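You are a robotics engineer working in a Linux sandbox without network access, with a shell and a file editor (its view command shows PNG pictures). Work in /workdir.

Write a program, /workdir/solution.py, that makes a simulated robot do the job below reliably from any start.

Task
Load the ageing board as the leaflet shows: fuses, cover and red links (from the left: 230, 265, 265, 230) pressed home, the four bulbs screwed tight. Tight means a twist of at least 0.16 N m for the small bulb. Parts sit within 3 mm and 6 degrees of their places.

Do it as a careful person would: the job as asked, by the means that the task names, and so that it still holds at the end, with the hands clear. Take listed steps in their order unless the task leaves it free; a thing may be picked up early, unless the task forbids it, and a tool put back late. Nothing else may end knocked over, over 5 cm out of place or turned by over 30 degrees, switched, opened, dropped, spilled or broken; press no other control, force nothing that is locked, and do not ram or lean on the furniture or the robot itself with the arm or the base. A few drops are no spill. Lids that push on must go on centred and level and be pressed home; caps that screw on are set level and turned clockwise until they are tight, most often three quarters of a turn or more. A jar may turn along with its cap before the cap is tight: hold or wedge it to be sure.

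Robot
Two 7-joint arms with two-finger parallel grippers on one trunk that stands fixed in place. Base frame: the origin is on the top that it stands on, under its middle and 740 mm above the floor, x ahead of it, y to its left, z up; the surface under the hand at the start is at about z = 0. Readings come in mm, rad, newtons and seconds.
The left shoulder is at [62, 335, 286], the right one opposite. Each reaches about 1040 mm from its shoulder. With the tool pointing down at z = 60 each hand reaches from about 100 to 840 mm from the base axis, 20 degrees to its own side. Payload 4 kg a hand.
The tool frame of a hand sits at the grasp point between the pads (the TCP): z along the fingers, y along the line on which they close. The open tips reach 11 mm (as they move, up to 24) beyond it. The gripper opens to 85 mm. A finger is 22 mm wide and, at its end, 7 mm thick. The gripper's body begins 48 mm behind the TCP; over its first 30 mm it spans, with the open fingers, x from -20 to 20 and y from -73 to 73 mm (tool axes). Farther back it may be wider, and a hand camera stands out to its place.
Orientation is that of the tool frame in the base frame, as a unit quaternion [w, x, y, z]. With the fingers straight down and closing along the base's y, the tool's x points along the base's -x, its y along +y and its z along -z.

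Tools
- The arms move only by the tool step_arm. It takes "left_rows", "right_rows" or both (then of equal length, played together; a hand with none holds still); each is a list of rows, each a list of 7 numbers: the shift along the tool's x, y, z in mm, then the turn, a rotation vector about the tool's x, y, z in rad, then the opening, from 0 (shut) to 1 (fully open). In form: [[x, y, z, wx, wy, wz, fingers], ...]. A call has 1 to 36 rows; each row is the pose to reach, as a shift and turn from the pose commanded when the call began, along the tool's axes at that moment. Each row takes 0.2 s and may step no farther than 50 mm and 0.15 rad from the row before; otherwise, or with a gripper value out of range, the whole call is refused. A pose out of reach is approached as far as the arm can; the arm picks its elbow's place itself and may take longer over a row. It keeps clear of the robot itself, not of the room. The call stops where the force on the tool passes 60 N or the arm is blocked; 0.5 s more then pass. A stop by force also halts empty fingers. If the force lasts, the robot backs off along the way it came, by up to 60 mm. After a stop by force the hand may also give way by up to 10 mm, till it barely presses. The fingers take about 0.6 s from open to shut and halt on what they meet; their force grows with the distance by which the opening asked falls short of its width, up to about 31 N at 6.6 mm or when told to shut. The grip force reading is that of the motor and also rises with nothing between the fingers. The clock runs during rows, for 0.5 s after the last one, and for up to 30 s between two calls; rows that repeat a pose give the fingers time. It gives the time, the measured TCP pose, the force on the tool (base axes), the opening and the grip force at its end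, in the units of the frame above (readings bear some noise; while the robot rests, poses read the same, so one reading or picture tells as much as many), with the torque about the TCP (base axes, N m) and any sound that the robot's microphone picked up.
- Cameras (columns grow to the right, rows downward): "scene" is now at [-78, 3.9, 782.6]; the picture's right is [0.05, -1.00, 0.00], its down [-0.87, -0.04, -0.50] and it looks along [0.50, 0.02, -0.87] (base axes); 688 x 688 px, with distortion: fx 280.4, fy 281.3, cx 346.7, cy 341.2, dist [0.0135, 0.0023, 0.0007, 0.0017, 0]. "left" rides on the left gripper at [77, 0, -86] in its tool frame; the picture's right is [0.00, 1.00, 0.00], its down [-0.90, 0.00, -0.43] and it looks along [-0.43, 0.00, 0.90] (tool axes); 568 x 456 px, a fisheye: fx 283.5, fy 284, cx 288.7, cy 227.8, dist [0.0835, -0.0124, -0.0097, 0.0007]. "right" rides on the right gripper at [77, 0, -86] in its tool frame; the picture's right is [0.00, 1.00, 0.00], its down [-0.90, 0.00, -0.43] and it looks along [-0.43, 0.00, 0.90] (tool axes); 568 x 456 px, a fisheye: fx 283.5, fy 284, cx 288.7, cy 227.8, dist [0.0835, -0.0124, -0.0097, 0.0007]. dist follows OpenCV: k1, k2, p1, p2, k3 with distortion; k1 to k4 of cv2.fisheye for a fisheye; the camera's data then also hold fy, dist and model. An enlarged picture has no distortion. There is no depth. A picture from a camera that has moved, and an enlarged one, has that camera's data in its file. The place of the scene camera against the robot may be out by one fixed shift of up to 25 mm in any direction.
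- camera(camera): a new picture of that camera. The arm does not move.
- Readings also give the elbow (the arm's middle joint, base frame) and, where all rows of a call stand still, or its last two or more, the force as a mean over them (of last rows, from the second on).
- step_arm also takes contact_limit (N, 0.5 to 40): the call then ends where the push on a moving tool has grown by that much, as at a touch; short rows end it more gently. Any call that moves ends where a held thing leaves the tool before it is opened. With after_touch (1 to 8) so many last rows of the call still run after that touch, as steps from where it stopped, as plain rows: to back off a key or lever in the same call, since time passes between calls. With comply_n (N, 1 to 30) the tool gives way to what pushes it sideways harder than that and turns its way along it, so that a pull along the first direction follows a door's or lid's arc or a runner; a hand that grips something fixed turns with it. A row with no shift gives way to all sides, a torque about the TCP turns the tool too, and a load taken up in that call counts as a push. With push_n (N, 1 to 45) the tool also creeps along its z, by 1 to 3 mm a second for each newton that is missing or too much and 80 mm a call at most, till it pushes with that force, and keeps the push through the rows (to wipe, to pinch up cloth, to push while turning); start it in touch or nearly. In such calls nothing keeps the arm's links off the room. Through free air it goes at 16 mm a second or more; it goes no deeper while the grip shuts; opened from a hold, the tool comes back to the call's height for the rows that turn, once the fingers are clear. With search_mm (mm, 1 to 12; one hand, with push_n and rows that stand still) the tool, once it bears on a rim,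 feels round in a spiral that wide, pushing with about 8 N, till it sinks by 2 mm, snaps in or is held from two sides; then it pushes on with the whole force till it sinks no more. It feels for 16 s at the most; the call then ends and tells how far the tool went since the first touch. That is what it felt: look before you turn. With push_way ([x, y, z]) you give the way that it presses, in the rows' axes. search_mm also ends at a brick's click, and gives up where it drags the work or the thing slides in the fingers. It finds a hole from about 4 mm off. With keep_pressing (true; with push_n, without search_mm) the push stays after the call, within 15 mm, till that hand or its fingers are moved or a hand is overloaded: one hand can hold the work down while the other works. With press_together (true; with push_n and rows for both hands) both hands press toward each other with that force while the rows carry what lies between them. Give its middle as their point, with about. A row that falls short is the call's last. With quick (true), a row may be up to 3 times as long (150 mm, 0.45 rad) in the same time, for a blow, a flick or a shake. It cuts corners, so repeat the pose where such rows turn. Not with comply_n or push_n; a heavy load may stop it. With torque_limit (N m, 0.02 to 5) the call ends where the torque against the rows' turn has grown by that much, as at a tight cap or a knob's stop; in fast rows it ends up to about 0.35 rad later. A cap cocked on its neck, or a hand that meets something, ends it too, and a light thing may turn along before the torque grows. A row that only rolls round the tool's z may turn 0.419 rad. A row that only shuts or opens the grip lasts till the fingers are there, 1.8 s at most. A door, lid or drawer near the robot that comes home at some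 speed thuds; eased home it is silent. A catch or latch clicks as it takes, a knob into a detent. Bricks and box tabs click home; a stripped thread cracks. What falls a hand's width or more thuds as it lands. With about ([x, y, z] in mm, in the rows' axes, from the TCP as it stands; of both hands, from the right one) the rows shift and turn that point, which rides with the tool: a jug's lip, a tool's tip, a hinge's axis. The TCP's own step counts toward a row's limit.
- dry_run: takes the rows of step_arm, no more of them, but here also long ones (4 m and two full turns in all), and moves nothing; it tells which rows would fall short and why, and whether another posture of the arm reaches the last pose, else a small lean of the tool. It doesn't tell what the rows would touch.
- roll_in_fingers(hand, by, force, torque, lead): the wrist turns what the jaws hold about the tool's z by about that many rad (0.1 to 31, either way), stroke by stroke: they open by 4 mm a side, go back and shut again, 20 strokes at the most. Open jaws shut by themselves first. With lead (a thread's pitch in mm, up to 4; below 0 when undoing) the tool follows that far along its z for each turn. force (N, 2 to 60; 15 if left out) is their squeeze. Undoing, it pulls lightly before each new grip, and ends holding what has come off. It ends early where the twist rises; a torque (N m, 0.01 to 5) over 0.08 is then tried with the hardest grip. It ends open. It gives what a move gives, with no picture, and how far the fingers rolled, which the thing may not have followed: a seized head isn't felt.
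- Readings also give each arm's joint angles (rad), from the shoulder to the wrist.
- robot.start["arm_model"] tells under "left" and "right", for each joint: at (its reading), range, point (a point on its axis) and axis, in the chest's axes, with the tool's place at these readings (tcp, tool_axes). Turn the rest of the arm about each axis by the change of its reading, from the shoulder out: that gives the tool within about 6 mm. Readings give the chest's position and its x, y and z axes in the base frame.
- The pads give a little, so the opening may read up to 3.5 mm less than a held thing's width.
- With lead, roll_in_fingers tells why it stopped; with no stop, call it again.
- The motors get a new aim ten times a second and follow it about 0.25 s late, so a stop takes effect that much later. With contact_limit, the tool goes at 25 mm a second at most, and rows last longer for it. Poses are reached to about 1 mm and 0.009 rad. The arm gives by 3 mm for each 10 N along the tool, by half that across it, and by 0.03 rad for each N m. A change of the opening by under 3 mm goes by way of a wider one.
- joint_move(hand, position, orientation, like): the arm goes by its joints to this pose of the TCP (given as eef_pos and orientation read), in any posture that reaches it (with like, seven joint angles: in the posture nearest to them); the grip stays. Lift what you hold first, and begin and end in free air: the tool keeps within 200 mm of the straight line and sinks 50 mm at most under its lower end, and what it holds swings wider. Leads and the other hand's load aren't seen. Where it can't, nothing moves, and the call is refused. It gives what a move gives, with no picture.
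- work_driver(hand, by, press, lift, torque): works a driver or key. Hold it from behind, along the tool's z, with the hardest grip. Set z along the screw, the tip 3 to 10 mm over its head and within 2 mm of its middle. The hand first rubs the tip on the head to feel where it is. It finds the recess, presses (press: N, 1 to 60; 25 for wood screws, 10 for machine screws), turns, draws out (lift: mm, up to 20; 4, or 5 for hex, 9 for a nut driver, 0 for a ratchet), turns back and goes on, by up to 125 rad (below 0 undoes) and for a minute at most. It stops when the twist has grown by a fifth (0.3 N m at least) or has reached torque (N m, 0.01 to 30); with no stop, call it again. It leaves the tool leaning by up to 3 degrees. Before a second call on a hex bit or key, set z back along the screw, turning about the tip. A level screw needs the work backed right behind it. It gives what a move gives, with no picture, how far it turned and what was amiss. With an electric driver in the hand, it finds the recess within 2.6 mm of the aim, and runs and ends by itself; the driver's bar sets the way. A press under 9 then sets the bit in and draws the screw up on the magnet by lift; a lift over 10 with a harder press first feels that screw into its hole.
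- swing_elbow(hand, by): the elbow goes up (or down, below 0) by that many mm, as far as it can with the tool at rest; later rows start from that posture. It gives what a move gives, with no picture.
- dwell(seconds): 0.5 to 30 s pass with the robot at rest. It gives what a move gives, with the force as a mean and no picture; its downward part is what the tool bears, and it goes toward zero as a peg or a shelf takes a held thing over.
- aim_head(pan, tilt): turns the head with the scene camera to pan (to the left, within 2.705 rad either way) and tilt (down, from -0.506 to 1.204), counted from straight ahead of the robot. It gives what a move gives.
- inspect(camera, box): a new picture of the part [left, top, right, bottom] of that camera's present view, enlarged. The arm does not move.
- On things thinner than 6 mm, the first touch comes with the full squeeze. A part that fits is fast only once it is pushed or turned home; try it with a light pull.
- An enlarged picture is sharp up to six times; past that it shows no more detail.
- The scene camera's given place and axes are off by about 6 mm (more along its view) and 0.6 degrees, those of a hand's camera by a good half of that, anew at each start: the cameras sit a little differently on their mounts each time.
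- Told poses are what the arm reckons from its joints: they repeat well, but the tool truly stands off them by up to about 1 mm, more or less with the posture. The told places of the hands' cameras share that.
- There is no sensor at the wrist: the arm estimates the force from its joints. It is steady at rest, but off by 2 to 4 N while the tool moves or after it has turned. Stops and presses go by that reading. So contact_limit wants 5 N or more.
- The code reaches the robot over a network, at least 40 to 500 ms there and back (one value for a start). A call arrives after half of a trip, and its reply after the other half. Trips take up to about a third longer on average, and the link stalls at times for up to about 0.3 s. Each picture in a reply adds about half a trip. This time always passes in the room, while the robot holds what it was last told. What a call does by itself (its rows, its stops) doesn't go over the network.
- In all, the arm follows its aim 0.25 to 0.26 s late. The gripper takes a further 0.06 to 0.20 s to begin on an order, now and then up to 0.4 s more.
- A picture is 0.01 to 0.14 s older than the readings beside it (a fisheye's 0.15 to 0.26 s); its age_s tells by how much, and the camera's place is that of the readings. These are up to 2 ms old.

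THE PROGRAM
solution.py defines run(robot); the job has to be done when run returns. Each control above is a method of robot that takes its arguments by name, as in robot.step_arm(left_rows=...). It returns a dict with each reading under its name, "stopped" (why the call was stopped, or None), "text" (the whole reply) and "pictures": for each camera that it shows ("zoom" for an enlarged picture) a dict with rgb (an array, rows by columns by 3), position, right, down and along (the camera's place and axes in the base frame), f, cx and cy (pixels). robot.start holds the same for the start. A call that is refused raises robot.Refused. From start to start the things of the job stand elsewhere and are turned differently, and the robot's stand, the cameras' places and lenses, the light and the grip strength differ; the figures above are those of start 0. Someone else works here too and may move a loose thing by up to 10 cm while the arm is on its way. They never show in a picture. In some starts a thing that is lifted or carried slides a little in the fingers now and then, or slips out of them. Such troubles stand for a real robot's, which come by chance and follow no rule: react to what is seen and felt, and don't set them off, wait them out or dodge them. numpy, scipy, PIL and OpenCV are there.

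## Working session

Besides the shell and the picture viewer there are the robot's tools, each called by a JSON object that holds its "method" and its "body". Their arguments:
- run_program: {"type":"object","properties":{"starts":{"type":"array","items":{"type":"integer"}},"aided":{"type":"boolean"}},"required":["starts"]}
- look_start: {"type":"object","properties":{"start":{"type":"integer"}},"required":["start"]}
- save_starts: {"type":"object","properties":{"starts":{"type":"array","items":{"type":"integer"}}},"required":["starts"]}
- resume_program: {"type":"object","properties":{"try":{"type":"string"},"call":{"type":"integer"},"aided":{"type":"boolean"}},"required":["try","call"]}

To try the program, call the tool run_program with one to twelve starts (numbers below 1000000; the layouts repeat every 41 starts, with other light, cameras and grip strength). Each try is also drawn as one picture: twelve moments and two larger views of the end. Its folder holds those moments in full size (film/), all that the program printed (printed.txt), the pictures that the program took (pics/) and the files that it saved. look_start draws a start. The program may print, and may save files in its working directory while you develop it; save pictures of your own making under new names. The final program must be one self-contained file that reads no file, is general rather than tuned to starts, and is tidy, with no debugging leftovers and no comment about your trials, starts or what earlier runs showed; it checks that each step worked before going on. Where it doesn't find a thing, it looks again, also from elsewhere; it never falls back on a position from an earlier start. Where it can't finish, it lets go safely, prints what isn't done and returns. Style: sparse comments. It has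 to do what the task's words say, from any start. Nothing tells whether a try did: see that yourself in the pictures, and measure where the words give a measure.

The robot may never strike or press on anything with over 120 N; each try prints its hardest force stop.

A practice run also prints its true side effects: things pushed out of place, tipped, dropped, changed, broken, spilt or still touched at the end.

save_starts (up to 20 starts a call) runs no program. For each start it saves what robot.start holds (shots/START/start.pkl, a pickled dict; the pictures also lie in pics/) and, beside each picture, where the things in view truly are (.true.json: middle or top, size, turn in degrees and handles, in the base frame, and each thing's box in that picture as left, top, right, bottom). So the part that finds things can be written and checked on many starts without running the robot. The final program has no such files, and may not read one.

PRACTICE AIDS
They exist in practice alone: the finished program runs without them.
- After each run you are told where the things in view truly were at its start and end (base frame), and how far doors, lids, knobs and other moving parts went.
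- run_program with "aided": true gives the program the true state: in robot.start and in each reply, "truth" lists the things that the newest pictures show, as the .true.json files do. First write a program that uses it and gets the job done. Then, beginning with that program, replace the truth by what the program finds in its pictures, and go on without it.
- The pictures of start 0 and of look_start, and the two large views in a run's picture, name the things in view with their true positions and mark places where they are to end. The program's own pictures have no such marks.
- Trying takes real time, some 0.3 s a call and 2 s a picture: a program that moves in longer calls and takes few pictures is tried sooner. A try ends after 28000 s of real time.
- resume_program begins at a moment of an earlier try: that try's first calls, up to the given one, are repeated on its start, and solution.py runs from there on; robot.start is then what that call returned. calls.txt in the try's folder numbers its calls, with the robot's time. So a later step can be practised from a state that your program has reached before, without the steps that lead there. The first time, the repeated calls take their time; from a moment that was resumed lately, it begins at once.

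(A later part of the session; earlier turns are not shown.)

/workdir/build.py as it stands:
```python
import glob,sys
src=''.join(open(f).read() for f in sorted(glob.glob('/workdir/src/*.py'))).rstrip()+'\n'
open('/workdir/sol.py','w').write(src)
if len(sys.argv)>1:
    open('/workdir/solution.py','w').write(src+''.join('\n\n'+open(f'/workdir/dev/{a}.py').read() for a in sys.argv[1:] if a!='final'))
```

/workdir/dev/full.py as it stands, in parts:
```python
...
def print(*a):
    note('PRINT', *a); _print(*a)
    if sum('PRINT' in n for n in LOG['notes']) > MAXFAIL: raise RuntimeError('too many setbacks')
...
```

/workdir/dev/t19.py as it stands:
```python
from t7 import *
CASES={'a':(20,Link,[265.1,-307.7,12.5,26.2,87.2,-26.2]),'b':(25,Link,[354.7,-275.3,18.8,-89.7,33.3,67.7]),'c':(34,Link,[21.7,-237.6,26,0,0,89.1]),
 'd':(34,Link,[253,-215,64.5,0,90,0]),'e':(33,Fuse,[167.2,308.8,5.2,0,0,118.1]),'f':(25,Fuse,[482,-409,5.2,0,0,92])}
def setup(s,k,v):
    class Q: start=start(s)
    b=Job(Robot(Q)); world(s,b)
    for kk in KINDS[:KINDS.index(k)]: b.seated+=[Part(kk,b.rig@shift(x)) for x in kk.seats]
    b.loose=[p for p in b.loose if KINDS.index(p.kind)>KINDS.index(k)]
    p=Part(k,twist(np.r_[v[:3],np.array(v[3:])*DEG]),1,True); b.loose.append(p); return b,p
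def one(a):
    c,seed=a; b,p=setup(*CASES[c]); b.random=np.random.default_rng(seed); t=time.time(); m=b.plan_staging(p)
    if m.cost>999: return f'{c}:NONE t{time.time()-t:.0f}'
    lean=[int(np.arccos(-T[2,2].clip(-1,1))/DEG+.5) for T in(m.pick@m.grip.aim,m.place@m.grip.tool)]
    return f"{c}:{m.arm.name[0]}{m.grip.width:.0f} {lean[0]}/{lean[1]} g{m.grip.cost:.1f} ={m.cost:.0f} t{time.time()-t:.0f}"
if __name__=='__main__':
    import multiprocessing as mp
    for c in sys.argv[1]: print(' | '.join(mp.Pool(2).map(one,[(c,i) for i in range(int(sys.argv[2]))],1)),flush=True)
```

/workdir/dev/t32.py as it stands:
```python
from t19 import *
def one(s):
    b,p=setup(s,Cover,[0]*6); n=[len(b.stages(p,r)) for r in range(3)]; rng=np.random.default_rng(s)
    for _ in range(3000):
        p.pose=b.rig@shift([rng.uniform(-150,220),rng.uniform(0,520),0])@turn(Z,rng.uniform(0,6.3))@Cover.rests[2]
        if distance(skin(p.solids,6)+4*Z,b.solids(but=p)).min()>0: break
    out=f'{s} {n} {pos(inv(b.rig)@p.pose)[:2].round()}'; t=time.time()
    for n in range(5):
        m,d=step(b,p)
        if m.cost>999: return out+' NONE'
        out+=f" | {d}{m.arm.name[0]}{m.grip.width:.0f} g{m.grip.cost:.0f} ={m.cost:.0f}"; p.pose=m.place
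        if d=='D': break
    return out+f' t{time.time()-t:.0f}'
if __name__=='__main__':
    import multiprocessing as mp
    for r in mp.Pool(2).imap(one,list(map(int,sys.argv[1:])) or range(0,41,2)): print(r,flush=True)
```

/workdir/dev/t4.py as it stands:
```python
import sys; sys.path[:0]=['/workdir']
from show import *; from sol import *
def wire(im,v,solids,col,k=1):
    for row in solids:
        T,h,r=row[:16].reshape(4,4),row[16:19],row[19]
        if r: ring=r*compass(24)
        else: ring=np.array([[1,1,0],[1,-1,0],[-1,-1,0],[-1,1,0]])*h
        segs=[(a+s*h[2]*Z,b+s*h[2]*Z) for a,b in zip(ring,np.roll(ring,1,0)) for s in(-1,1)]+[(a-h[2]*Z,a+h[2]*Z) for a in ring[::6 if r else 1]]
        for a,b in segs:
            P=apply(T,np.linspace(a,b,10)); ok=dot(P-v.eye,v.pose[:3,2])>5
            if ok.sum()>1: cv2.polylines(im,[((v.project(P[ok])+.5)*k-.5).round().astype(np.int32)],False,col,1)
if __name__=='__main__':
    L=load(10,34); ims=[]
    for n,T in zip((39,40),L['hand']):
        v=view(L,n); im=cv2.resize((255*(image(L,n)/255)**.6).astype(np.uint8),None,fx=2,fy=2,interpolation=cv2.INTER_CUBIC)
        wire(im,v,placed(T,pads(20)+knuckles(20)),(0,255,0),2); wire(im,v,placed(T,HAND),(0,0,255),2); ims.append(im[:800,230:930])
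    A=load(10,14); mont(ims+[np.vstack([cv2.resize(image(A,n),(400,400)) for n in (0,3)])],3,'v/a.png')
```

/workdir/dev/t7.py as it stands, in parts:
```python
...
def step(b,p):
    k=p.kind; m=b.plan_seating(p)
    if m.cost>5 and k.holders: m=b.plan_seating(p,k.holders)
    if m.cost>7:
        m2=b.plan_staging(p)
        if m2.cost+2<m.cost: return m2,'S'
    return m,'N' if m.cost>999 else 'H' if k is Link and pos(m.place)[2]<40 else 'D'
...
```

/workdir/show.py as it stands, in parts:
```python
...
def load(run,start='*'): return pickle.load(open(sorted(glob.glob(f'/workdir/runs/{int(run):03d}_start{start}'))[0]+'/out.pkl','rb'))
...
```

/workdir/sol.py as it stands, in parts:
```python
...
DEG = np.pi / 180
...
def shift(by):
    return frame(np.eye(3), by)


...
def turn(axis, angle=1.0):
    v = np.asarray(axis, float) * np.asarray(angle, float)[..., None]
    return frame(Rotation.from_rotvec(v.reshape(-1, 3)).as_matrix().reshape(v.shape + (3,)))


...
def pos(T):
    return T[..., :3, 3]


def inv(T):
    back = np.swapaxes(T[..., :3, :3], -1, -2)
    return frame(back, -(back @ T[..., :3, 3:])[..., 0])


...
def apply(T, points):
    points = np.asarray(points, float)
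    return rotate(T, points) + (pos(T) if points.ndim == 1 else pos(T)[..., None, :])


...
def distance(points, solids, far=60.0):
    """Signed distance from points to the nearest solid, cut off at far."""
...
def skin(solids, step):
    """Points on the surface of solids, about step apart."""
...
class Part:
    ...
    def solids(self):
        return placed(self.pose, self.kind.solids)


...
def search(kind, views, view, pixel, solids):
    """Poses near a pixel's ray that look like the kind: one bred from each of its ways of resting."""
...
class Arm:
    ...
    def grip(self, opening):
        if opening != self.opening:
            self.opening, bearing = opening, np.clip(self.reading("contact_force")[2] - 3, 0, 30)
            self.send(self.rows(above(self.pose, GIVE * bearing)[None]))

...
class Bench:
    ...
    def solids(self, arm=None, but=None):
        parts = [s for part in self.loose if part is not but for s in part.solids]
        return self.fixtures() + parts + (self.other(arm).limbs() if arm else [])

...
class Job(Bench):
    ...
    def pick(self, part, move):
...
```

```bash
cd /workdir && cat > dev/t40.py <<'E'
from t19 import *
def one(a):
    kn,seed=a; k={'l':Link,'f':Fuse,'b':Bulb}[kn]; r=np.random.default_rng(seed); s=int(r.integers(41)); b,p=setup(s,k,[0]*6)
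    things=[x for x in b.solids(but=p) if x[11]>0]
    while True:
        x,y=r.uniform(-280,330),r.uniform(-400,420)
        p.pose=b.rig@shift([x,y,0])@turn(Z,r.uniform(0,7))@k.rests[0 if k is Fuse else 1]
        c=distance(skin(p.solids,3),things).min()
        if .5<c<10 and pos(p.pose)[0]>40: break
    lf=apply(inv(b.leaflet),pos(p.pose))
    out=f'{a} s{s} rig({x:.0f},{y:.0f}) lf({lf[0]:.0f},{lf[1]:.0f}) at{pos(p.pose)[:2].astype(int).tolist()} c{c:.0f}'
    for n in range(3):
        m,d=step(b,p)
        if m.cost>999: return out+' NONE'
        lean=[int(np.arccos(-T[2,2].clip(-1,1))/DEG+.5) for T in(m.pick@m.grip.aim,m.place@m.grip.tool)]
        out+=f" | {d}{m.arm.name[0]}{m.grip.width:.0f} {lean[0]}/{lean[1]} ={m.cost:.0f}"; p.pose=m.place
        if d in 'DH' or m.cost<20: break
    return out
if __name__=='__main__':
    import multiprocessing as mp
    C=[(a[0],int(a[1:])) for a in sys.argv[1:]] or [(k,100*j+i) for i in range(24) for j,k in enumerate('lfb')]
    for r in mp.Pool(2).imap(one,C): print(r,flush=True)
E
timeout 570 python3 dev/t40.py > v/t40.txt 2>&1; wc -l v/t40.txt; cat v/t40.txt | cut -c1-150
```

```text
72 v/t40.txt
('l', 0) s34 rig(218,-398) lf(-104,-319) at[462, -477] c5 | Sr38 15/15 =14
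('f', 100) s31 rig(124,-243) lf(-169,-223) at[419, -272] c6 | Dr10 0/0 =1
('b', 200) s1 rig(-117,204) lf(-339,167) at[177, 273] c1 | Sr45 15/0 =6
('l', 1) s19 rig(-182,395) lf(-443,387) at[112, 465] c2 | Sl38 52/38 =13
('f', 101) s12 rig(78,240) lf(-190,297) at[323, 160] c7 | Dr38 0/0 =1
('b', 201) s12 rig(137,26) lf(-153,78) at[382, -53] c10 | Dl45 33/60 =5
('l', 2) s34 rig(310,160) lf(-2,237) at[555, 80] c5 NONE
('f', 102) s18 rig(-119,-283) lf(-416,-337) at[125, -363] c7 | Sr10 38/38 =8
('b', 202) s7 rig(121,-302) lf(-165,-195) at[366, -81] c2 | Dl45 33/60 =5
('l', 3) s33 rig(-136,257) lf(-416,257) at[159, 727] c4 | Sl30 14/14 =14
('f', 103) s22 rig(116,-239) lf(-107,-293) at[410, -269] c6 | Dr38 0/0 =1
('b', 203) s13 rig(18,-378) lf(-310,-317) at[262, -358] c4 | Dl45 30/60 =4
('l', 4) s29 rig(126,-291) lf(-215,-265) at[421, -320] c10 | Sr30 1/1 =12
('f', 104) s28 rig(142,409) lf(-231,472) at[436, 478] c5 | Dl38 0/0 =2
('b', 204) s30 rig(150,214) lf(-127,132) at[445, 183] c4 | Sr26 0/0 =5
('l', 5) s27 rig(118,-208) lf(-179,-220) at[412, -287] c5 | Sr30 0/0 =11
('f', 105) s11 rig(122,-218) lf(-126,-183) at[416, -147] c2 | Dl10 7/0 =2
('b', 205) s22 rig(-49,-385) lf(-235,-472) at[245, -414] c3 | Dr45 45/45 =5
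('l', 6) s18 rig(-90,323) lf(-418,270) at[155, 242] c4 | Sr30 6/5 =12
('f', 106) s22 rig(-185,310) lf(-524,175) at[109, 280] c3 NONE
('b', 206) s21 rig(-121,-168) lf(-352,-309) at[124, -247] c6 | Sr26 42/1 =8
('l', 7) s38 rig(130,-154) lf(-182,-36) at[424, 216] c4 | Sl30 1/1 =10
('f', 107) s4 rig(-109,-142) lf(-428,-206) at[185, -121] c5 | Dl10 7/0 =4
('b', 207) s4 rig(268,345) lf(-17,252) at[563, 364] c7 | Dl45 47/45 =4
('l', 8) s29 rig(-93,241) lf(-387,284) at[201, 211] c7 | Sr30 1/1 =14
('f', 108) s0 rig(-141,-106) lf(-370,-175) at[154, -136] c9 | Dl10 0/0 =1
('b', 208) s36 rig(136,-230) lf(-169,-250) at[430, 240] c1 | Sr26 14/0 =6
('l', 9) s17 rig(172,-171) lf(-115,-222) at[466, -100] c2 | Sl38 1/1 =12
('f', 109) s22 rig(151,417) lf(-221,355) at[445, 387] c6 | Dl10 0/0 =1
('b', 209) s28 rig(153,-310) lf(-120,-238) at[448, -239] c9 | Sl26 1/1 =6
('l', 10) s31 rig(-197,302) lf(-509,310) at[97, 271] c4 | Sl38 43/47 =12
('f', 110) s24 rig(158,382) lf(-116,493) at[402, 601] c4 | Dl10 0/0 =2
('b', 210) s11 rig(159,-284) lf(-80,-244) at[454, -214] c2 | Dl45 30/60 =6
('l', 11) s5 rig(-112,-287) lf(-442,-283) at[182, -316] c3 | Sl30 6/2 =14
('f', 111) s19 rig(-144,-29) lf(-397,-37) at[151, 41] c9 | Dr38 0/0 =0
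('b', 211) s6 rig(312,-335) lf(102,-423) at[557, 184] c6 | Sr26 30/3 =7
('l', 12) s25 rig(-123,-58) lf(-401,48) at[172, -88] c8 | Sl30 1/1 =9
('f', 112) s7 rig(156,40) lf(-130,147) at[401, 259] c10 | Dr10 10/10 =2
('b', 212) s0 rig(-83,204) lf(-306,134) at[212, 173] c2 | Sr45 1/1 =6
('l', 13) s36 rig(242,265) lf(-63,245) at[536, 735] c5 | Sl30 16/16 =10
('f', 113) s11 rig(-176,-363) lf(-401,-368) at[118, -292] c2 | Dl10 30/30 =7
('b', 213) s7 rig(-119,291) lf(-405,398) at[126, 510] c3 | Dl45 33/60 =6
('l', 14) s6 rig(-140,133) lf(-390,4) at[104, 653] c9 | Sl38 2/0 =10
('f', 114) s6 rig(15,366) lf(-255,249) at[260, 885] c9 | Dl38 15/0 =1
('b', 214) s0 rig(-179,-364) lf(-413,-432) at[116, -394] c7 | Sr26 35/32 =7
('l', 15) s38 rig(-128,256) lf(-381,406) at[166, 626] c6 | Sl30 11/11 =11
('f', 115) s25 rig(-188,-252) lf(-459,-148) at[106, -281] c4 NONE
('b', 215) s35 rig(-214,34) lf(-524,4) at[80, 404] c4 | Sl26 45/1 =8
('l', 16) s22 rig(125,-266) lf(-92,-317) at[419, -295] c8 | Sl30 3/3 =11
('f', 116) s9 rig(121,21) lf(-168,21) at[415, -59] c3 | Dr10 0/0 =1
('b', 216) s40 rig(-205,107) lf(-509,74) at[90, 77] c4 | Dr45 45/45 =5
('l', 17) s30 rig(-171,-265) lf(-457,-341) at[124, -294] c9 | Sl30 27/27 =14
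('f', 117) s5 rig(-184,95) lf(-432,105) at[111, 65] c3 NONE
('b', 217) s30 rig(176,-384) lf(-112,-466) at[470, -413] c9 | Sr26 30/3 =6
('l', 18) s36 rig(-89,204) lf(-394,184) at[206, 673] c7 | Sl30 9/8 =12
('f', 118) s16 rig(-235,258) lf(-550,264) at[59, 428] c5 NONE
('b', 218) s23 rig(85,255) lf(-178,200) at[379, 275] c4 | Dl45 47/45 =5
('l', 19) s24 rig(-91,189) lf(-367,304) at[154, 408] c4 NONE
('f', 119) s17 rig(129,101) lf(-119,54) at[424, 171] c3 | Sl10 0/0 =5
('b', 219) s6 rig(-122,196) lf(-377,68) at[122, 715] c6 | Dl45 33/60 =4
('l', 20) s36 rig(111,-178) lf(-194,-198) at[405, 291] c2 | Sl30 0/0 =8
('f', 120) s13 rig(193,-96) lf(-121,-44) at[437, -76] c5 | Dr10 7/0 =2
('b', 220) s32 rig(159,-102) lf(-138,-155) at[454, -131] c1 | Sr45 5/4 =6
('l', 21) s12 rig(154,76) lf(-131,125) at[399, -4] c5 | Sl30 8/8 =9
('f', 121) s11 rig(119,134) lf(-178,164) at[413, 203] c1 | Dr10 0/0 =1
('b', 221) s14 rig(-97,353) lf(-432,326) at[197, 923] c6 | Dl45 33/60 =3
('l', 22) s31 rig(-159,-315) lf(-449,-305) at[136, -344] c4 | Sl38 35/55 =14
('f', 122) s35 rig(195,186) lf(-117,163) at[490, 556] c3 | Dl10 40/40 =6
('b', 222) s16 rig(178,-108) lf(-137,-102) at[473, 62] c5 | Dl45 47/45 =4
('l', 23) s1 rig(101,227) lf(-119,167) at[396, 296] c1 | Sr30 5/5 =15
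('f', 123) s0 rig(-173,266) lf(-395,198) at[122, 235] c6 NONE
('b', 223) s13 rig(146,-233) lf(-174,-178) at[391, -213] c3 | Sl45 0/0 =6
```

```bash
cd /workdir; ls -d runs/009* | tr '\n' ' '; A=$(ls -d runs/009* | sed 's/.*start/9:/' | tr '\n' ' '); timeout 560 python3 dev/t5.py wide $A | tail -22
```

```text
runs/009_start12 runs/009_start14 runs/009_start2 runs/009_start20 multiprocessing.pool.RemoteTraceback: 
"""
Traceback (most recent call last):
  File "/workdir/dev/t5.py", line 17, in one
    L=load(*a.split(':')); b=Bench(Robot(R)); b.rig,b.leaflet=L['rig'],L['leaflet']; out=[]; ims=[]; st=[]
                                                              ~^^^^^^^
KeyError: 'rig'
"""

The above exception was the direct cause of the following exception:

Traceback (most recent call last):
  File "/workdir/dev/t5.py", line 40, in <module>
    MODE,_,ONLY=sys.argv[1].partition(':'); rs=mp.Pool(2).map(one,sys.argv[2:],1)
                                               ~~~~~~~~~~~~~~^^^^^^^^^^^^^^^^^^^^
KeyError: 'rig'
```

```bash
cd /workdir && timeout 250 python3 dev/t19.py abcdef 2; timeout 300 python3 dev/t32.py | cut -c1-220
```

```text
a:r30 25/25 g2.9 =16 t12 | a:l38 4/4 g2.6 =16 t17
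b:r38 28/36 g1.4 =8 t23 | b:r38 30/33 g1.5 =8 t23
c:l13 54/36 g3.3 =16 t15 | c:r13 48/43 g4.3 =17 t19
d:l30 1/1 g1.2 =11 t21 | d:l38 0/0 g1.1 =11 t24
e:r10 8/1 g2.2 =4 t17 | e:r10 8/8 g1.6 =4 t22
f:l10 35/35 g4.1 =11 t26 | f:NONE t25
0 [68, 72, 62] [196. 424.] | Sl46 g1 =29 | Sl46 g1 =28 | Sl26 g1 =25 | Sl44 g2 =9 | Dl10 g0 =0 t175
2 [82, 88, 79] [ 84. 503.] | Sl26 g1 =26 | Sl26 g1 =7 | Dl44 g2 =7 t104
4 [68, 78, 64] [-13. 504.] | Sl26 g1 =8 | Dr44 g2 =6 t39
6 [70, 80, 61] [-11. 513.] | Sl26 g1 =14 | Dl44 g2 =5 t19
8 [108, 114, 99] [-29. 513.] | Sl26 g1 =9 | Dr44 g2 =6 t31
10 [98, 109, 95] [204. 429.] | Sl26 g1 =8 | Dl44 g2 =6 t34
12 [102, 112, 98] [-57. 492.] | Sl26 g1 =8 | Dr44 g2 =6 t47
14 [104, 118, 97] [132. 372.] | Sl26 g1 =9 | Dl44 g1 =8 t58
```

```bash
cd /workdir && A=$(python3 - <<'E'
import glob,pickle,re
o=[]
for f in sorted(glob.glob('runs/00[5-9]_*/**/out.pkl',recursive=True)):
    try: L=pickle.load(open(f,'rb'))
    except Exception: continue
    if 'sets' in L and 'rig' in L and 'leaflet' in L: m=re.search(r'(\d+)_start(\d+)',f); o.append(f'{int(m[1])}:{m[2]}')
print(' '.join(o))
E
); echo $A; timeout 250 python3 dev/t5.py wide $A | tail -22; timeout 300 python3 dev/t5.py close $A | tail -12
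```

```text
9:2 9:20
9:20 v6 FALSE bulb 0.89 [ 5. 25.  4.] at [ 35. 328.  53.]
bulb 20 mean [-0.74  0.28 -0.77  0.95  6.16] sd [1.73 1.61 3.65] agree [0.78 0.78 0.9  0.91 0.94]
cover 2 mean [-1.51  0.43  0.    0.99  5.1 ] sd [0.01 1.12 0.  ] agree [0.98 1.  ]
fuse 19 mean [-0.17  0.34 -0.09  0.81  4.51] sd [1.68 1.21 3.18] agree [0.64 0.69 0.7  0.71 0.75]
link 17 mean [-0.32  0.13  1.06  0.99  4.74] sd [1.69 1.58 2.73] agree [0.95 0.97 0.97 0.97 1.  ]

bulb 8 mean [ 0.06  0.02 -0.33  0.87  5.23] sd [0.35 0.41 0.26] agree [0.67 0.84 0.84 0.87 0.88]
cover 2 mean [ 0.34 -0.17  0.    1.    2.06] sd [0.54 0.13 0.  ] agree [1. 1.]
fuse 8 mean [-0.17 -0.17 -0.22  0.92  3.68] sd [0.51 0.46 0.99] agree [0.83 0.89 0.9  0.92 0.93]
link 8 mean [-0.19 -0.27 -0.06  1.    1.78] sd [0.59 0.66 0.17] agree [0.99 0.99 1.   1.   1.  ]
```

```bash
cd /workdir && cp -r src keep/src_023 && python3 build.py final && cmp sol.py solution.py && python3 -m py_compile solution.py && echo ok
```

```text
ok
```

{"method": "run_program", "body": {"starts": [206,212,213,214,215,216,217,218,219,220,221,222]}}

```text
start 206: the program ran to its end; ended at 1288 s after 387 calls; force stops 0; side effects: none; picture: runs/023_start206/film.png
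truly, at the start (base frame, mm): cartridge fuse middle [402.0, -122.0, 5.0], turned 169.0 degrees; cartridge fuse middle [299.0, -215.0, 11.0], turned -72.0 degrees; cartridge fuse middle [520.0, -134.0, 5.0], turned 79.0 degrees; cartridge fuse middle [256.0, -192.0, 11.0], turned -97.0 degrees; red link plug middle [110.0, -247.0, 19.0], turned -86.0 degrees; red link plug middle [367.0, -347.0, 19.0], turned 29.0 degrees; red link plug middle [133.0, -33.0, 19.0], turned 62.0 degrees; red link plug middle [153.0, 137.0, 19.0], turned 160.0 degrees; small bulb middle [248.0, 390.0, 49.0], turned -90.0 degrees; small bulb middle [205.0, 262.0, 43.0], turned -148.0 degrees; small bulb middle [332.0, 390.0, 49.0], turned 10.0 degrees; small bulb middle [332.0, 310.0, 49.0], turned 60.0 degrees; clear fuse cover middle [282.0, 496.0, 20.0], turned 176.0 degrees; ageing leaflet middle [532.0, 143.0, 133.0], turned -84.0 degrees
truly, at the end (base frame, mm): cartridge fuse middle [295.0, 110.0, 46.0], turned -90.0 degrees; cartridge fuse middle [295.0, 189.0, 46.0], turned -90.0 degrees; cartridge fuse middle [295.0, -51.0, 46.0], turned 90.0 degrees; cartridge fuse middle [295.0, 29.0, 46.0], turned -90.0 degrees; red link plug middle [237.0, -40.0, 52.0], turned -90.0 degrees; red link plug middle [237.0, 101.0, 52.0], turned 90.0 degrees; red link plug middle [237.0, 21.0, 52.0], turned 90.0 degrees; red link plug middle [237.0, 200.0, 52.0], turned 90.0 degrees; small bulb middle [357.0, 190.0, 81.0], turned 95.0 degrees; small bulb middle [357.0, -50.0, 81.0], turned -33.0 degrees; small bulb middle [357.0, 30.0, 81.0], turned 81.0 degrees; small bulb middle [357.0, 110.0, 81.0], turned -130.0 degrees; clear fuse cover middle [295.0, 70.0, 52.0], turned 90.0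 degrees
fuse: it is not where it was
bulb: it is not where it was
the board is loaded

start 212: the program ran to its end; ended at 1477 s after 438 calls; force stops 0; side effects: none; picture: runs/023_start212/film.png
truly, at the start (base frame, mm): cartridge fuse middle [265.0, -69.0, 11.0], turned -94.0 degrees; cartridge fuse middle [300.0, -116.0, 11.0], turned 89.0 degrees; cartridge fuse middle [293.0, -18.0, 11.0], turned 23.0 degrees; cartridge fuse middle [302.0, -183.0, 5.0], turned 40.0 degrees; red link plug middle [119.0, -62.0, 19.0], turned 124.0 degrees; red link plug middle [63.0, -71.0, 19.0], turned 105.0 degrees; red link plug middle [423.0, -130.0, 19.0], turned 180.0 degrees; red link plug middle [135.0, 76.0, 19.0], turned -33.0 degrees; small bulb middle [100.0, 482.0, 43.0], turned -11.0 degrees; small bulb middle [205.0, 412.0, 43.0], turned 97.0 degrees; small bulb middle [354.0, 486.0, 21.0], turned 114.0 degrees; small bulb middle [292.0, 412.0, 43.0], turned 19.0 degrees; clear fuse cover middle [235.0, 603.0, 20.0], turned 0.0 degrees; ageing leaflet middle [531.0, 112.0, 133.0], turned -91.0 degrees
truly, at the end (base frame, mm): cartridge fuse middle [245.0, 181.0, 46.0], turned -90.0 degrees; cartridge fuse middle [245.0, 100.0, 46.0], turned 90.0 degrees; cartridge fuse middle [245.0, 341.0, 46.0], turned -90.0 degrees; cartridge fuse middle [245.0, 261.0, 46.0], turned 90.0 degrees; red link plug middle [187.0, 171.0, 52.0], turned 90.0 degrees; red link plug middle [187.0, 350.0, 52.0], turned 90.0 degrees; red link plug middle [187.0, 109.0, 52.0], turned 90.0 degrees; red link plug middle [187.0, 251.0, 52.0], turned -90.0 degrees; small bulb middle [307.0, 260.0, 81.0], turned 22.0 degrees; small bulb middle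 [307.0, 340.0, 81.0], turned 161.0 degrees; small bulb middle [307.0, 100.0, 81.0], turned -154.0 degrees; small bulb middle [307.0, 180.0, 81.0], turned 123.0 degrees; clear fuse cover middle [245.0, 220.0, 52.0], turned -90.0 degrees
the board is loaded

start 213: the program ran to its end; ended at 1130 s after 371 calls; force stops 0; side effects: none; picture: runs/023_start213/film.png
truly, at the start (base frame, mm): cartridge fuse middle [422.0, -159.0, 5.0], turned 71.0 degrees; cartridge fuse middle [358.0, -429.0, 5.0], turned 105.0 degrees; cartridge fuse middle [501.0, -300.0, 5.0], turned -105.0 degrees; cartridge fuse middle [447.0, -293.0, 5.0], turned -140.0 degrees; red link plug middle [116.0, -257.0, 19.0], turned -87.0 degrees; red link plug middle [164.0, -398.0, 19.0], turned 84.0 degrees; red link plug middle [444.0, -427.0, 19.0], turned -29.0 degrees; red link plug middle [476.0, -30.0, 19.0], turned 26.0 degrees; small bulb middle [248.0, 290.0, 49.0], turned -90.0 degrees; small bulb middle [205.0, 161.0, 43.0], turned -170.0 degrees; small bulb middle [332.0, 290.0, 49.0], turned 10.0 degrees; small bulb middle [276.0, 192.0, 49.0], turned 81.0 degrees; clear fuse cover middle [541.0, 341.0, 20.0], turned 109.0 degrees; ageing leaflet middle [615.0, -48.0, 133.0], turned -92.0 degrees; yellow lead middle [345.0, -631.0, 3.0]
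truly, at the end (base frame, mm): cartridge fuse middle [295.0, 91.0, 46.0], turned 90.0 degrees; cartridge fuse middle [295.0, -149.0, 46.0], turned 90.0 degrees; cartridge fuse middle [295.0, 11.0, 46.0], turned -90.0 degrees; cartridge fuse middle [295.0, -69.0, 46.0], turned -90.0 degrees; red link plug middle [237.0, 1.0, 52.0], turned -90.0 degrees; red link plug middle [237.0, -140.0, 52.0], turned -90.0 degrees; red link plug middle [237.0, 99.0, 52.0], turned 90.0 degrees; red link plug middle [237.0, -79.0, 53.0], turned -90.0 degrees; small bulb middle [357.0, -70.0, 81.0], turned 42.0 degrees; small bulb middle [357.0, 90.0, 81.0], turned -27.0 degrees; small bulb middle [357.0, 10.0, 81.0], turned 150.0 degrees; small bulb middle [357.0, -150.0, 81.0], turned -65.0 degrees; clear fuse cover middle [295.0, -30.0, 52.0], turned 90.0 degrees
truly, parts that move: brown carton right wall turns from 90 (shut) to 0 (open) degrees: 2 at the start, 2 to 2 on the way, 2 at the end; brown carton right bottom flap turns from 90 (shut) to 0 (open) degrees: -0 at the start, -0 to -0 on the way, -0 at the end; brown carton back bottom flap turns from 90 (shut) to 0 (open) degrees: 0 at the start, 0 to 0 on the way, 0 at the end
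fuse: it is not where it was
the board is loaded

start 214: the program ran to its end; ended at 1211 s after 368 calls; force stops 0; side effects: none; picture: runs/023_start214/film.png
truly, at the start (base frame, mm): cartridge fuse middle [347.0, -330.0, 11.0], turned 100.0 degrees; cartridge fuse middle [195.0, -435.0, 5.0], turned 151.0 degrees; cartridge fuse middle [418.0, -226.0, 5.0], turned -149.0 degrees; cartridge fuse middle [435.0, -382.0, 5.0], turned 121.0 degrees; red link plug middle [160.0, -65.0, 19.0], turned -118.0 degrees; red link plug middle [466.0, -387.0, 19.0], turned -165.0 degrees; red link plug middle [432.0, -135.0, 19.0], turned 122.0 degrees; red link plug middle [441.0, -323.0, 19.0], turned -15.0 degrees; small bulb middle [248.0, 240.0, 49.0], turned -90.0 degrees; small bulb middle [115.0, 158.0, 43.0], turned -110.0 degrees; small bulb middle [332.0, 240.0, 49.0], turned 10.0 degrees; small bulb middle [332.0, 160.0, 49.0], turned 60.0 degrees; clear fuse cover middle [332.0, 398.0, 20.0], turned -139.0 degrees; ageing leaflet middle [584.0, -79.0, 133.0], turned -90.0 degrees
truly, at the end (base frame, mm): cartridge fuse middle [295.0, -39.0, 46.0], turned 90.0 degrees; cartridge fuse middle [295.0, 39.0, 46.0], turned -90.0 degrees; cartridge fuse middle [295.0, -120.0, 46.0], turned -90.0 degrees; cartridge fuse middle [295.0, -200.0, 46.0], turned -90.0 degrees; red link plug middle [237.0, -190.0, 52.0], turned -90.0 degrees; red link plug middle [237.0, 49.0, 53.0], turned -90.0 degrees; red link plug middle [237.0, -130.0, 53.0], turned -90.0 degrees; red link plug middle [237.0, -49.0, 52.0], turned 90.0 degrees; small bulb middle [357.0, -120.0, 81.0], turned 12.0 degrees; small bulb middle [357.0, -200.0, 81.0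], turned -76.0 degrees; small bulb middle [357.0, 40.0, 81.0], turned -176.0 degrees; small bulb middle [357.0, -40.0, 81.0], turned 159.0 degrees; clear fuse cover middle [295.0, -80.0, 52.0], turned 90.0 degrees
truly, parts that move: brown carton right bottom flap turns from 90 (shut) to 0 (open) degrees: -0 at the start, -0 to -0 on the way, -0 at the end; brown carton back bottom flap turns from 90 (shut) to 0 (open) degrees: 0 at the start, 0 to 0 on the way, 0 at the end; brown carton right wall turns from 90 (shut) to 0 (open) degrees: 2 at the start, 2 to 2 on the way, 2 at the end
fuse: it is not where it was
the board is loaded

start 215: the program ran to its end; ended at 1285 s after 393 calls; force stops 0; side effects: none; picture: runs/023_start215/film.png
truly, at the start (base frame, mm): cartridge fuse middle [298.0, -128.0, 5.0], turned 177.0 degrees; cartridge fuse middle [307.0, -266.0, 11.0], turned -122.0 degrees; cartridge fuse middle [308.0, -194.0, 11.0], turned -57.0 degrees; cartridge fuse middle [405.0, -344.0, 5.0], turned -119.0 degrees; red link plug middle [163.0, -31.0, 19.0], turned -128.0 degrees; red link plug middle [459.0, -231.0, 19.0], turned 79.0 degrees; red link plug middle [148.0, 100.0, 19.0], turned -164.0 degrees; red link plug middle [255.0, -331.0, 19.0], turned 86.0 degrees; small bulb middle [248.0, 390.0, 49.0], turned -90.0 degrees; small bulb middle [185.0, 263.0, 43.0], turned 173.0 degrees; small bulb middle [332.0, 390.0, 49.0], turned 10.0 degrees; small bulb middle [332.0, 271.0, 43.0], turned -97.0 degrees; clear fuse cover middle [260.0, 491.0, 20.0], turned -165.0 degrees; ageing leaflet middle [567.0, 68.0, 133.0], turned -91.0 degrees
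truly, at the end (base frame, mm): cartridge fuse middle [295.0, 111.0, 46.0], turned 90.0 degrees; cartridge fuse middle [295.0, 31.0, 46.0], turned -90.0 degrees; cartridge fuse middle [295.0, 191.0, 46.0], turned -90.0 degrees; cartridge fuse middle [295.0, -51.0, 46.0], turned -90.0 degrees; red link plug middle [237.0, 100.0, 53.0], turned -90.0 degrees; red link plug middle [237.0, 21.0, 52.0], turned 90.0 degrees; red link plug middle [237.0, 199.0, 52.0], turned -90.0 degrees; red link plug middle [237.0, -40.0, 52.0], turned 90.0 degrees; small bulb middle [357.0, 30.0, 81.0], turned -89.0 degrees; small bulb middle [357.0, 190.0, 81.0], turned -10.0 degrees; small bulb middle [357.0, -50.0, 81.0], turned -132.0 degrees; small bulb middle [357.0, 110.0, 81.0], turned -13.0 degrees; clear fuse cover middle [295.0, 70.0, 52.0], turned 90.0 degrees
the board is loaded

start 216: the program ran to its end; ended at 1284 s after 396 calls; force stops 0; side effects: none; picture: runs/023_start216/film.png
truly, at the start (base frame, mm): cartridge fuse middle [317.0, -216.0, 11.0], turned 50.0 degrees; cartridge fuse middle [310.0, -355.0, 5.0], turned -67.0 degrees; cartridge fuse middle [382.0, -201.0, 11.0], turned 172.0 degrees; cartridge fuse middle [393.0, -262.0, 11.0], turned 58.0 degrees; red link plug middle [129.0, -139.0, 19.0], turned -77.0 degrees; red link plug middle [185.0, -63.0, 19.0], turned 52.0 degrees; red link plug middle [155.0, 11.0, 19.0], turned 65.0 degrees; red link plug middle [411.0, -101.0, 19.0], turned -78.0 degrees; small bulb middle [159.0, 371.0, 43.0], turned 106.0 degrees; small bulb middle [171.0, 179.0, 43.0], turned 35.0 degrees; small bulb middle [303.0, 356.0, 49.0], turned 10.0 degrees; small bulb middle [321.0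, 268.0, 21.0], turned -53.0 degrees; clear fuse cover middle [239.0, 462.0, 20.0], turned -5.0 degrees; ageing leaflet middle [567.0, 16.0, 133.0], turned -98.0 degrees
truly, at the end (base frame, mm): cartridge fuse middle [295.0, -51.0, 46.0], turned 90.0 degrees; cartridge fuse middle [295.0, 191.0, 46.0], turned -90.0 degrees; cartridge fuse middle [295.0, 110.0, 46.0], turned -90.0 degrees; cartridge fuse middle [295.0, 30.0, 46.0], turned 90.0 degrees; red link plug middle [237.0, 20.0, 52.0], turned -90.0 degrees; red link plug middle [237.0, 100.0, 52.0], turned 90.0 degrees; red link plug middle [237.0, -40.0, 53.0], turned 90.0 degrees; red link plug middle [237.0, 200.0, 52.0], turned -90.0 degrees; small bulb middle [357.0, 110.0, 81.0], turned -110.0 degrees; small bulb middle [357.0, -50.0, 81.0], turned 161.0 degrees; small bulb middle [357.0, 190.0, 81.0], turned 59.0 degrees; small bulb middle [357.0, 30.0, 81.0], turned -138.0 degrees; clear fuse cover middle [295.0, 70.0, 52.0], turned -90.0 degrees
cover: it is not where it was
the board is loaded

start 217: the program ran to its end; ended at 1509 s after 407 calls; force stops 0; side effects: none; picture: runs/023_start217/film.png
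truly, at the start (base frame, mm): cartridge fuse middle [309.0, -310.0, 11.0], turned -86.0 degrees; cartridge fuse middle [268.0, -360.0, 11.0], turned 21.0 degrees; cartridge fuse middle [362.0, -295.0, 5.0], turned -28.0 degrees; cartridge fuse middle [431.0, -390.0, 5.0], turned -69.0 degrees; red link plug middle [121.0, -206.0, 19.0], turned -68.0 degrees; red link plug middle [376.0, -358.0, 19.0], turned -91.0 degrees; red link plug middle [274.0, -414.0, 25.0], turned -78.0 degrees; red link plug middle [361.0, -245.0, 7.0], turned 18.0 degrees; small bulb middle [198.0, 240.0, 49.0], turned -90.0 degrees; small bulb middle [87.0, 161.0, 43.0], turned -151.0 degrees; small bulb middle [282.0, 240.0, 49.0], turned 10.0 degrees; small bulb middle [218.0, 116.0, 21.0], turned -89.0 degrees; clear fuse cover middle [338.0, 329.0, 20.0], turned 3.0 degrees; ageing leaflet middle [543.0, -115.0, 133.0], turned -84.0 degrees; yellow lead middle [295.0, -681.0, 3.0]; yellow plug middle [315.0, -786.0, 7.0], turned -1.0 degrees
truly, at the end (base frame, mm): cartridge fuse middle [245.0, -40.0, 46.0], turned -90.0 degrees; cartridge fuse middle [245.0, -120.0, 46.0], turned 90.0 degrees; cartridge fuse middle [245.0, 41.0, 46.0], turned -90.0 degrees; cartridge fuse middle [245.0, -200.0, 46.0], turned -90.0 degrees; red link plug middle [187.0, 50.0, 52.0], turned -90.0 degrees; red link plug middle [187.0, -49.0, 52.0], turned 90.0 degrees; red link plug middle [187.0, -129.0, 52.0], turned 90.0 degrees; red link plug middle [187.0, -191.0, 52.0], turned -90.0 degrees; small bulb middle [307.0, -120.0, 81.0], turned 120.0 degrees; small bulb middle [307.0, -200.0, 81.0], turned 18.0 degrees; small bulb middle [307.0, -40.0, 81.0], turned 139.0 degrees; small bulb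 middle [307.0, 40.0, 81.0], turned 15.0 degrees; clear fuse cover middle [245.0, -80.0, 52.0], turned -90.0 degrees
truly, parts that move: brown carton right wall turns from 90 (shut) to 0 (open) degrees: 2 at the start, 2 to 2 on the way, 2 at the end; brown carton right top flap turns from 90 (shut) to 0 (open) degrees: -0 at the start, -0 to -0 on the way, -0 at the end; brown carton back bottom flap turns from 90 (shut) to 0 (open) degrees: 0 at the start, 0 to 0 on the way, 0 at the end
fuse: the fingers met something
fuse: it is not where it was
the board is loaded

start 218: the program ran to its end; ended at 1297 s after 413 calls; force stops 0; side effects: none; picture: runs/023_start218/film.png
truly, at the start (base frame, mm): cartridge fuse middle [263.0, -205.0, 11.0], turned 78.0 degrees; cartridge fuse middle [350.0, -400.0, 5.0], turned -33.0 degrees; cartridge fuse middle [454.0, -272.0, 5.0], turned 159.0 degrees; cartridge fuse middle [388.0, -333.0, 5.0], turned 47.0 degrees; red link plug middle [49.0, -175.0, 19.0], turned 128.0 degrees; red link plug middle [120.0, -138.0, 19.0], turned -106.0 degrees; red link plug middle [18.0, -227.0, 19.0], turned 105.0 degrees; red link plug middle [293.0, -414.0, 19.0], turned 53.0 degrees; small bulb middle [156.0, 336.0, 43.0], turned 119.0 degrees; small bulb middle [198.0, 260.0, 49.0], turned -40.0 degrees; small bulb middle [282.0, 340.0, 49.0], turned 10.0 degrees; small bulb middle [282.0, 260.0, 49.0], turned 60.0 degrees; clear fuse cover middle [466.0, 382.0, 20.0], turned 96.0 degrees; ageing leaflet middle [556.0, -26.0, 133.0], turned -87.0 degrees
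truly, at the end (base frame, mm): cartridge fuse middle [245.0, 61.0, 46.0], turned 90.0 degrees; cartridge fuse middle [245.0, -101.0, 46.0], turned -90.0 degrees; cartridge fuse middle [245.0, 141.0, 46.0], turned 90.0 degrees; cartridge fuse middle [245.0, -19.0, 46.0], turned 90.0 degrees; red link plug middle [187.0, 51.0, 52.0], turned -90.0 degrees; red link plug middle [187.0, 149.0, 52.0], turned -90.0 degrees; red link plug middle [187.0, -30.0, 52.0], turned 90.0 degrees; red link plug middle [187.0, -90.0, 52.0], turned 90.0 degrees; small bulb middle [307.0, -100.0, 81.0], turned 159.0 degrees; small bulb middle [307.0, 140.0, 81.0], turned 123.0 degrees; small bulb middle [307.0, 60.0, 81.0], turned -157.0 degrees; small bulb middle [307.0, -20.0, 81.0], turned -137.0 degrees; clear fuse cover middle [245.0, 20.0, 52.0], turned -90.0 degrees
bulb: it is not where it was
the board is loaded

start 219: the program ran to its end; ended at 1330 s after 422 calls; force stops 0; side effects: none; picture: runs/023_start219/film.png
truly, at the start (base frame, mm): cartridge fuse middle [250.0, 351.0, 11.0], turned -7.0 degrees; cartridge fuse middle [433.0, 277.0, 5.0], turned 143.0 degrees; cartridge fuse middle [385.0, 328.0, 11.0], turned 26.0 degrees; cartridge fuse middle [322.0, 301.0, 11.0], turned -175.0 degrees; red link plug middle [126.0, 458.0, 19.0], turned -6.0 degrees; red link plug middle [204.0, 197.0, 7.0], turned 10.0 degrees; red link plug middle [226.0, 159.0, 19.0], turned -42.0 degrees; red link plug middle [530.0, 322.0, 19.0], turned -117.0 degrees; small bulb middle [93.0, 866.0, 43.0], turned 21.0 degrees; small bulb middle [95.0, 729.0, 43.0], turned -22.0 degrees; small bulb middle [263.0, 845.0, 49.0], turned 87.0 degrees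; small bulb middle [362.0, 767.0, 22.0], turned 92.0 degrees; clear fuse cover middle [459.0, 934.0, 20.0], turned -1.0 degrees; ageing leaflet middle [624.0, 590.0, 133.0], turned -91.0 degrees; yellow lead middle [345.0, -31.0, 3.0]; yellow plug middle [365.0, -136.0, 7.0], turned -2.0 degrees
truly, at the end (base frame, mm): cartridge fuse middle [295.0, 531.0, 46.0], turned 90.0 degrees; cartridge fuse middle [295.0, 611.0, 46.0], turned 90.0 degrees; cartridge fuse middle [295.0, 450.0, 46.0], turned 90.0 degrees; cartridge fuse middle [295.0, 690.0, 46.0], turned -90.0 degrees; red link plug middle [237.0, 520.0, 52.0], turned -90.0 degrees; red link plug middle [237.0, 601.0, 52.0], turned 90.0 degrees; red link plug middle [237.0, 700.0, 52.0], turned 90.0 degrees; red link plug middle [237.0, 460.0, 52.0], turned 90.0 degrees; small bulb middle [357.0, 690.0, 81.0], turned 57.0 degrees; small bulb middle [357.0, 450.0, 81.0], turned 59.0 degrees; small bulb middle [357.0, 530.0, 81.0], turned 168.0 degrees; small bulb middle [357.0, 610.0, 81.0], turned 25.0 degrees; clear fuse cover middle [295.0, 570.0, 52.0], turned 90.0 degrees
the board is loaded

start 220: the program ran to its end; ended at 1146 s after 373 calls; force stops 0; side effects: none; picture: runs/023_start220/film.png
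truly, at the start (base frame, mm): cartridge fuse middle [258.0, -97.0, 11.0], turned -79.0 degrees; cartridge fuse middle [308.0, -187.0, 9.0], turned 114.0 degrees; cartridge fuse middle [327.0, -116.0, 11.0], turned -174.0 degrees; cartridge fuse middle [489.0, -75.0, 5.0], turned 68.0 degrees; red link plug middle [356.0, -21.0, 19.0], turned -58.0 degrees; red link plug middle [27.0, 88.0, 19.0], turned 120.0 degrees; red link plug middle [164.0, 243.0, 19.0], turned -148.0 degrees; red link plug middle [134.0, 7.0, 19.0], turned 38.0 degrees; small bulb middle [140.0, 549.0, 43.0], turned 74.0 degrees; small bulb middle [156.0, 308.0, 43.0], turned 6.0 degrees; small bulb middle [332.0, 490.0, 49.0], turned 10.0 degrees; small bulb middle [308.0, 369.0, 22.0], turned -101.0 degrees; clear fuse cover middle [373.0, 576.0, 20.0], turned 175.0 degrees; ageing leaflet middle [616.0, 193.0, 133.0], turned -91.0 degrees
truly, at the end (base frame, mm): cartridge fuse middle [295.0, 290.0, 46.0], turned -90.0 degrees; cartridge fuse middle [295.0, 49.0, 46.0], turned 90.0 degrees; cartridge fuse middle [295.0, 130.0, 46.0], turned -90.0 degrees; cartridge fuse middle [295.0, 210.0, 46.0], turned 90.0 degrees; red link plug middle [237.0, 59.0, 52.0], turned -90.0 degrees; red link plug middle [237.0, 121.0, 52.0], turned 90.0 degrees; red link plug middle [237.0, 299.0, 53.0], turned -90.0 degrees; red link plug middle [237.0, 200.0, 53.0], turned 90.0 degrees; small bulb middle [357.0, 290.0, 81.0], turned 100.0 degrees; small bulb middle [357.0, 50.0, 81.0], turned -173.0 degrees; small bulb middle [357.0, 210.0, 81.0], turned -113.0 degrees; small bulb middle [357.0, 130.0, 81.0], turned 33.0 degrees; clear fuse cover middle [295.0, 170.0, 52.0], turned 90.0 degrees
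the board is loaded

start 221: the program ran to its end; ended at 1579 s after 475 calls; force stops 0; side effects: none; picture: runs/023_start221/film.png
truly, at the start (base frame, mm): cartridge fuse middle [414.0, -16.0, 5.0], turned -22.0 degrees; cartridge fuse middle [326.0, -97.0, 17.0], turned 80.0 degrees; cartridge fuse middle [457.0, 47.0, 5.0], turned -171.0 degrees; cartridge fuse middle [474.0, -100.0, 5.0], turned 113.0 degrees; red link plug middle [125.0, -21.0, 19.0], turned 81.0 degrees; red link plug middle [315.0, -256.0, 19.0], turned -168.0 degrees; red link plug middle [298.0, -165.0, 16.0], turned 76.0 degrees; red link plug middle [111.0, 125.0, 19.0], turned 155.0 degrees; small bulb middle [100.0, 464.0, 20.0], turned -130.0 degrees; small bulb middle [170.0, 374.0, 21.0], turned -93.0 degrees; small bulb middle [293.0, 490.0, 49.0], turned -135.0 degrees; small bulb middle [332.0, 410.0, 49.0], turned 60.0 degrees; clear fuse cover middle [240.0, 597.0, 20.0], turned 175.0 degrees; ageing leaflet middle [610.0, 164.0, 133.0], turned -90.0 degrees
truly, at the end (base frame, mm): cartridge fuse middle [295.0, 130.0, 46.0], turned -90.0 degrees; cartridge fuse middle [295.0, 290.0, 46.0], turned 90.0 degrees; cartridge fuse middle [295.0, 49.0, 46.0], turned 90.0 degrees; cartridge fuse middle [295.0, 210.0, 46.0], turned 90.0 degrees; red link plug middle [237.0, 300.0, 52.0], turned 90.0 degrees; red link plug middle [237.0, 201.0, 52.0], turned -90.0 degrees; red link plug middle [237.0, 121.0, 52.0], turned 90.0 degrees; red link plug middle [237.0, 59.0, 52.0], turned 90.0 degrees; small bulb middle [357.0, 50.0, 81.0], turned -87.0 degrees; small bulb middle [357.0, 210.0, 81.0], turned 172.0 degrees; small bulb middle [357.0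, 290.0, 81.0], turned -24.0 degrees; small bulb middle [357.0, 130.0, 81.0], turned -178.0 degrees; clear fuse cover middle [295.0, 170.0, 52.0], turned 90.0 degrees
fuse: the fingers met something
fuse: the fingers met something
fuse: the grip is not right
cover: it is not where it was
the board is loaded

start 222: the program ran to its end; ended at 1484 s after 408 calls; force stops 0; side effects: none; picture: runs/023_start222/film.png
truly, at the start (base frame, mm): cartridge fuse middle [332.0, -208.0, 15.0], turned -68.0 degrees; cartridge fuse middle [267.0, -344.0, 5.0], turned -129.0 degrees; cartridge fuse middle [374.0, -174.0, 19.0], turned -90.0 degrees; cartridge fuse middle [438.0, -135.0, 5.0], turned -26.0 degrees; red link plug middle [89.0, -12.0, 19.0], turned -43.0 degrees; red link plug middle [430.0, -325.0, 19.0], turned 52.0 degrees; red link plug middle [73.0, 59.0, 19.0], turned 175.0 degrees; red link plug middle [192.0, -27.0, 19.0], turned 56.0 degrees; small bulb middle [176.0, 383.0, 43.0], turned -71.0 degrees; small bulb middle [186.0, 234.0, 43.0], turned 117.0 degrees; small bulb middle [332.0, 390.0, 49.0], turned 10.0 degrees; small bulb middle [291.0, 291.0, 26.0], turned -170.0 degrees; clear fuse cover middle [280.0, 479.0, 20.0], turned 2.0 degrees; ageing leaflet middle [550.0, 135.0, 133.0], turned -82.0 degrees
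truly, at the end (base frame, mm): cartridge fuse middle [295.0, -50.0, 46.0], turned -90.0 degrees; cartridge fuse middle [295.0, 189.0, 46.0], turned -90.0 degrees; cartridge fuse middle [295.0, 109.0, 46.0], turned -90.0 degrees; cartridge fuse middle [295.0, 30.0, 46.0], turned 90.0 degrees; red link plug middle [237.0, 200.0, 52.0], turned -90.0 degrees; red link plug middle [237.0, 20.0, 53.0], turned 90.0 degrees; red link plug middle [237.0, 101.0, 52.0], turned 90.0 degrees; red link plug middle [237.0, -40.0, 52.0], turned 90.0 degrees; small bulb middle [357.0, -50.0, 81.0], turned -25.0 degrees; small bulb middle [357.0, 190.0, 81.0], turned -132.0 degrees; small bulb middle [357.0, 30.0, 81.0], turned 32.0 degrees; small bulb middle [357.0, 110.0, 81.0], turned -178.0 degrees; clear fuse cover middle [295.0, 70.0, 52.0], turned -90.0 degrees
the board is loaded
```

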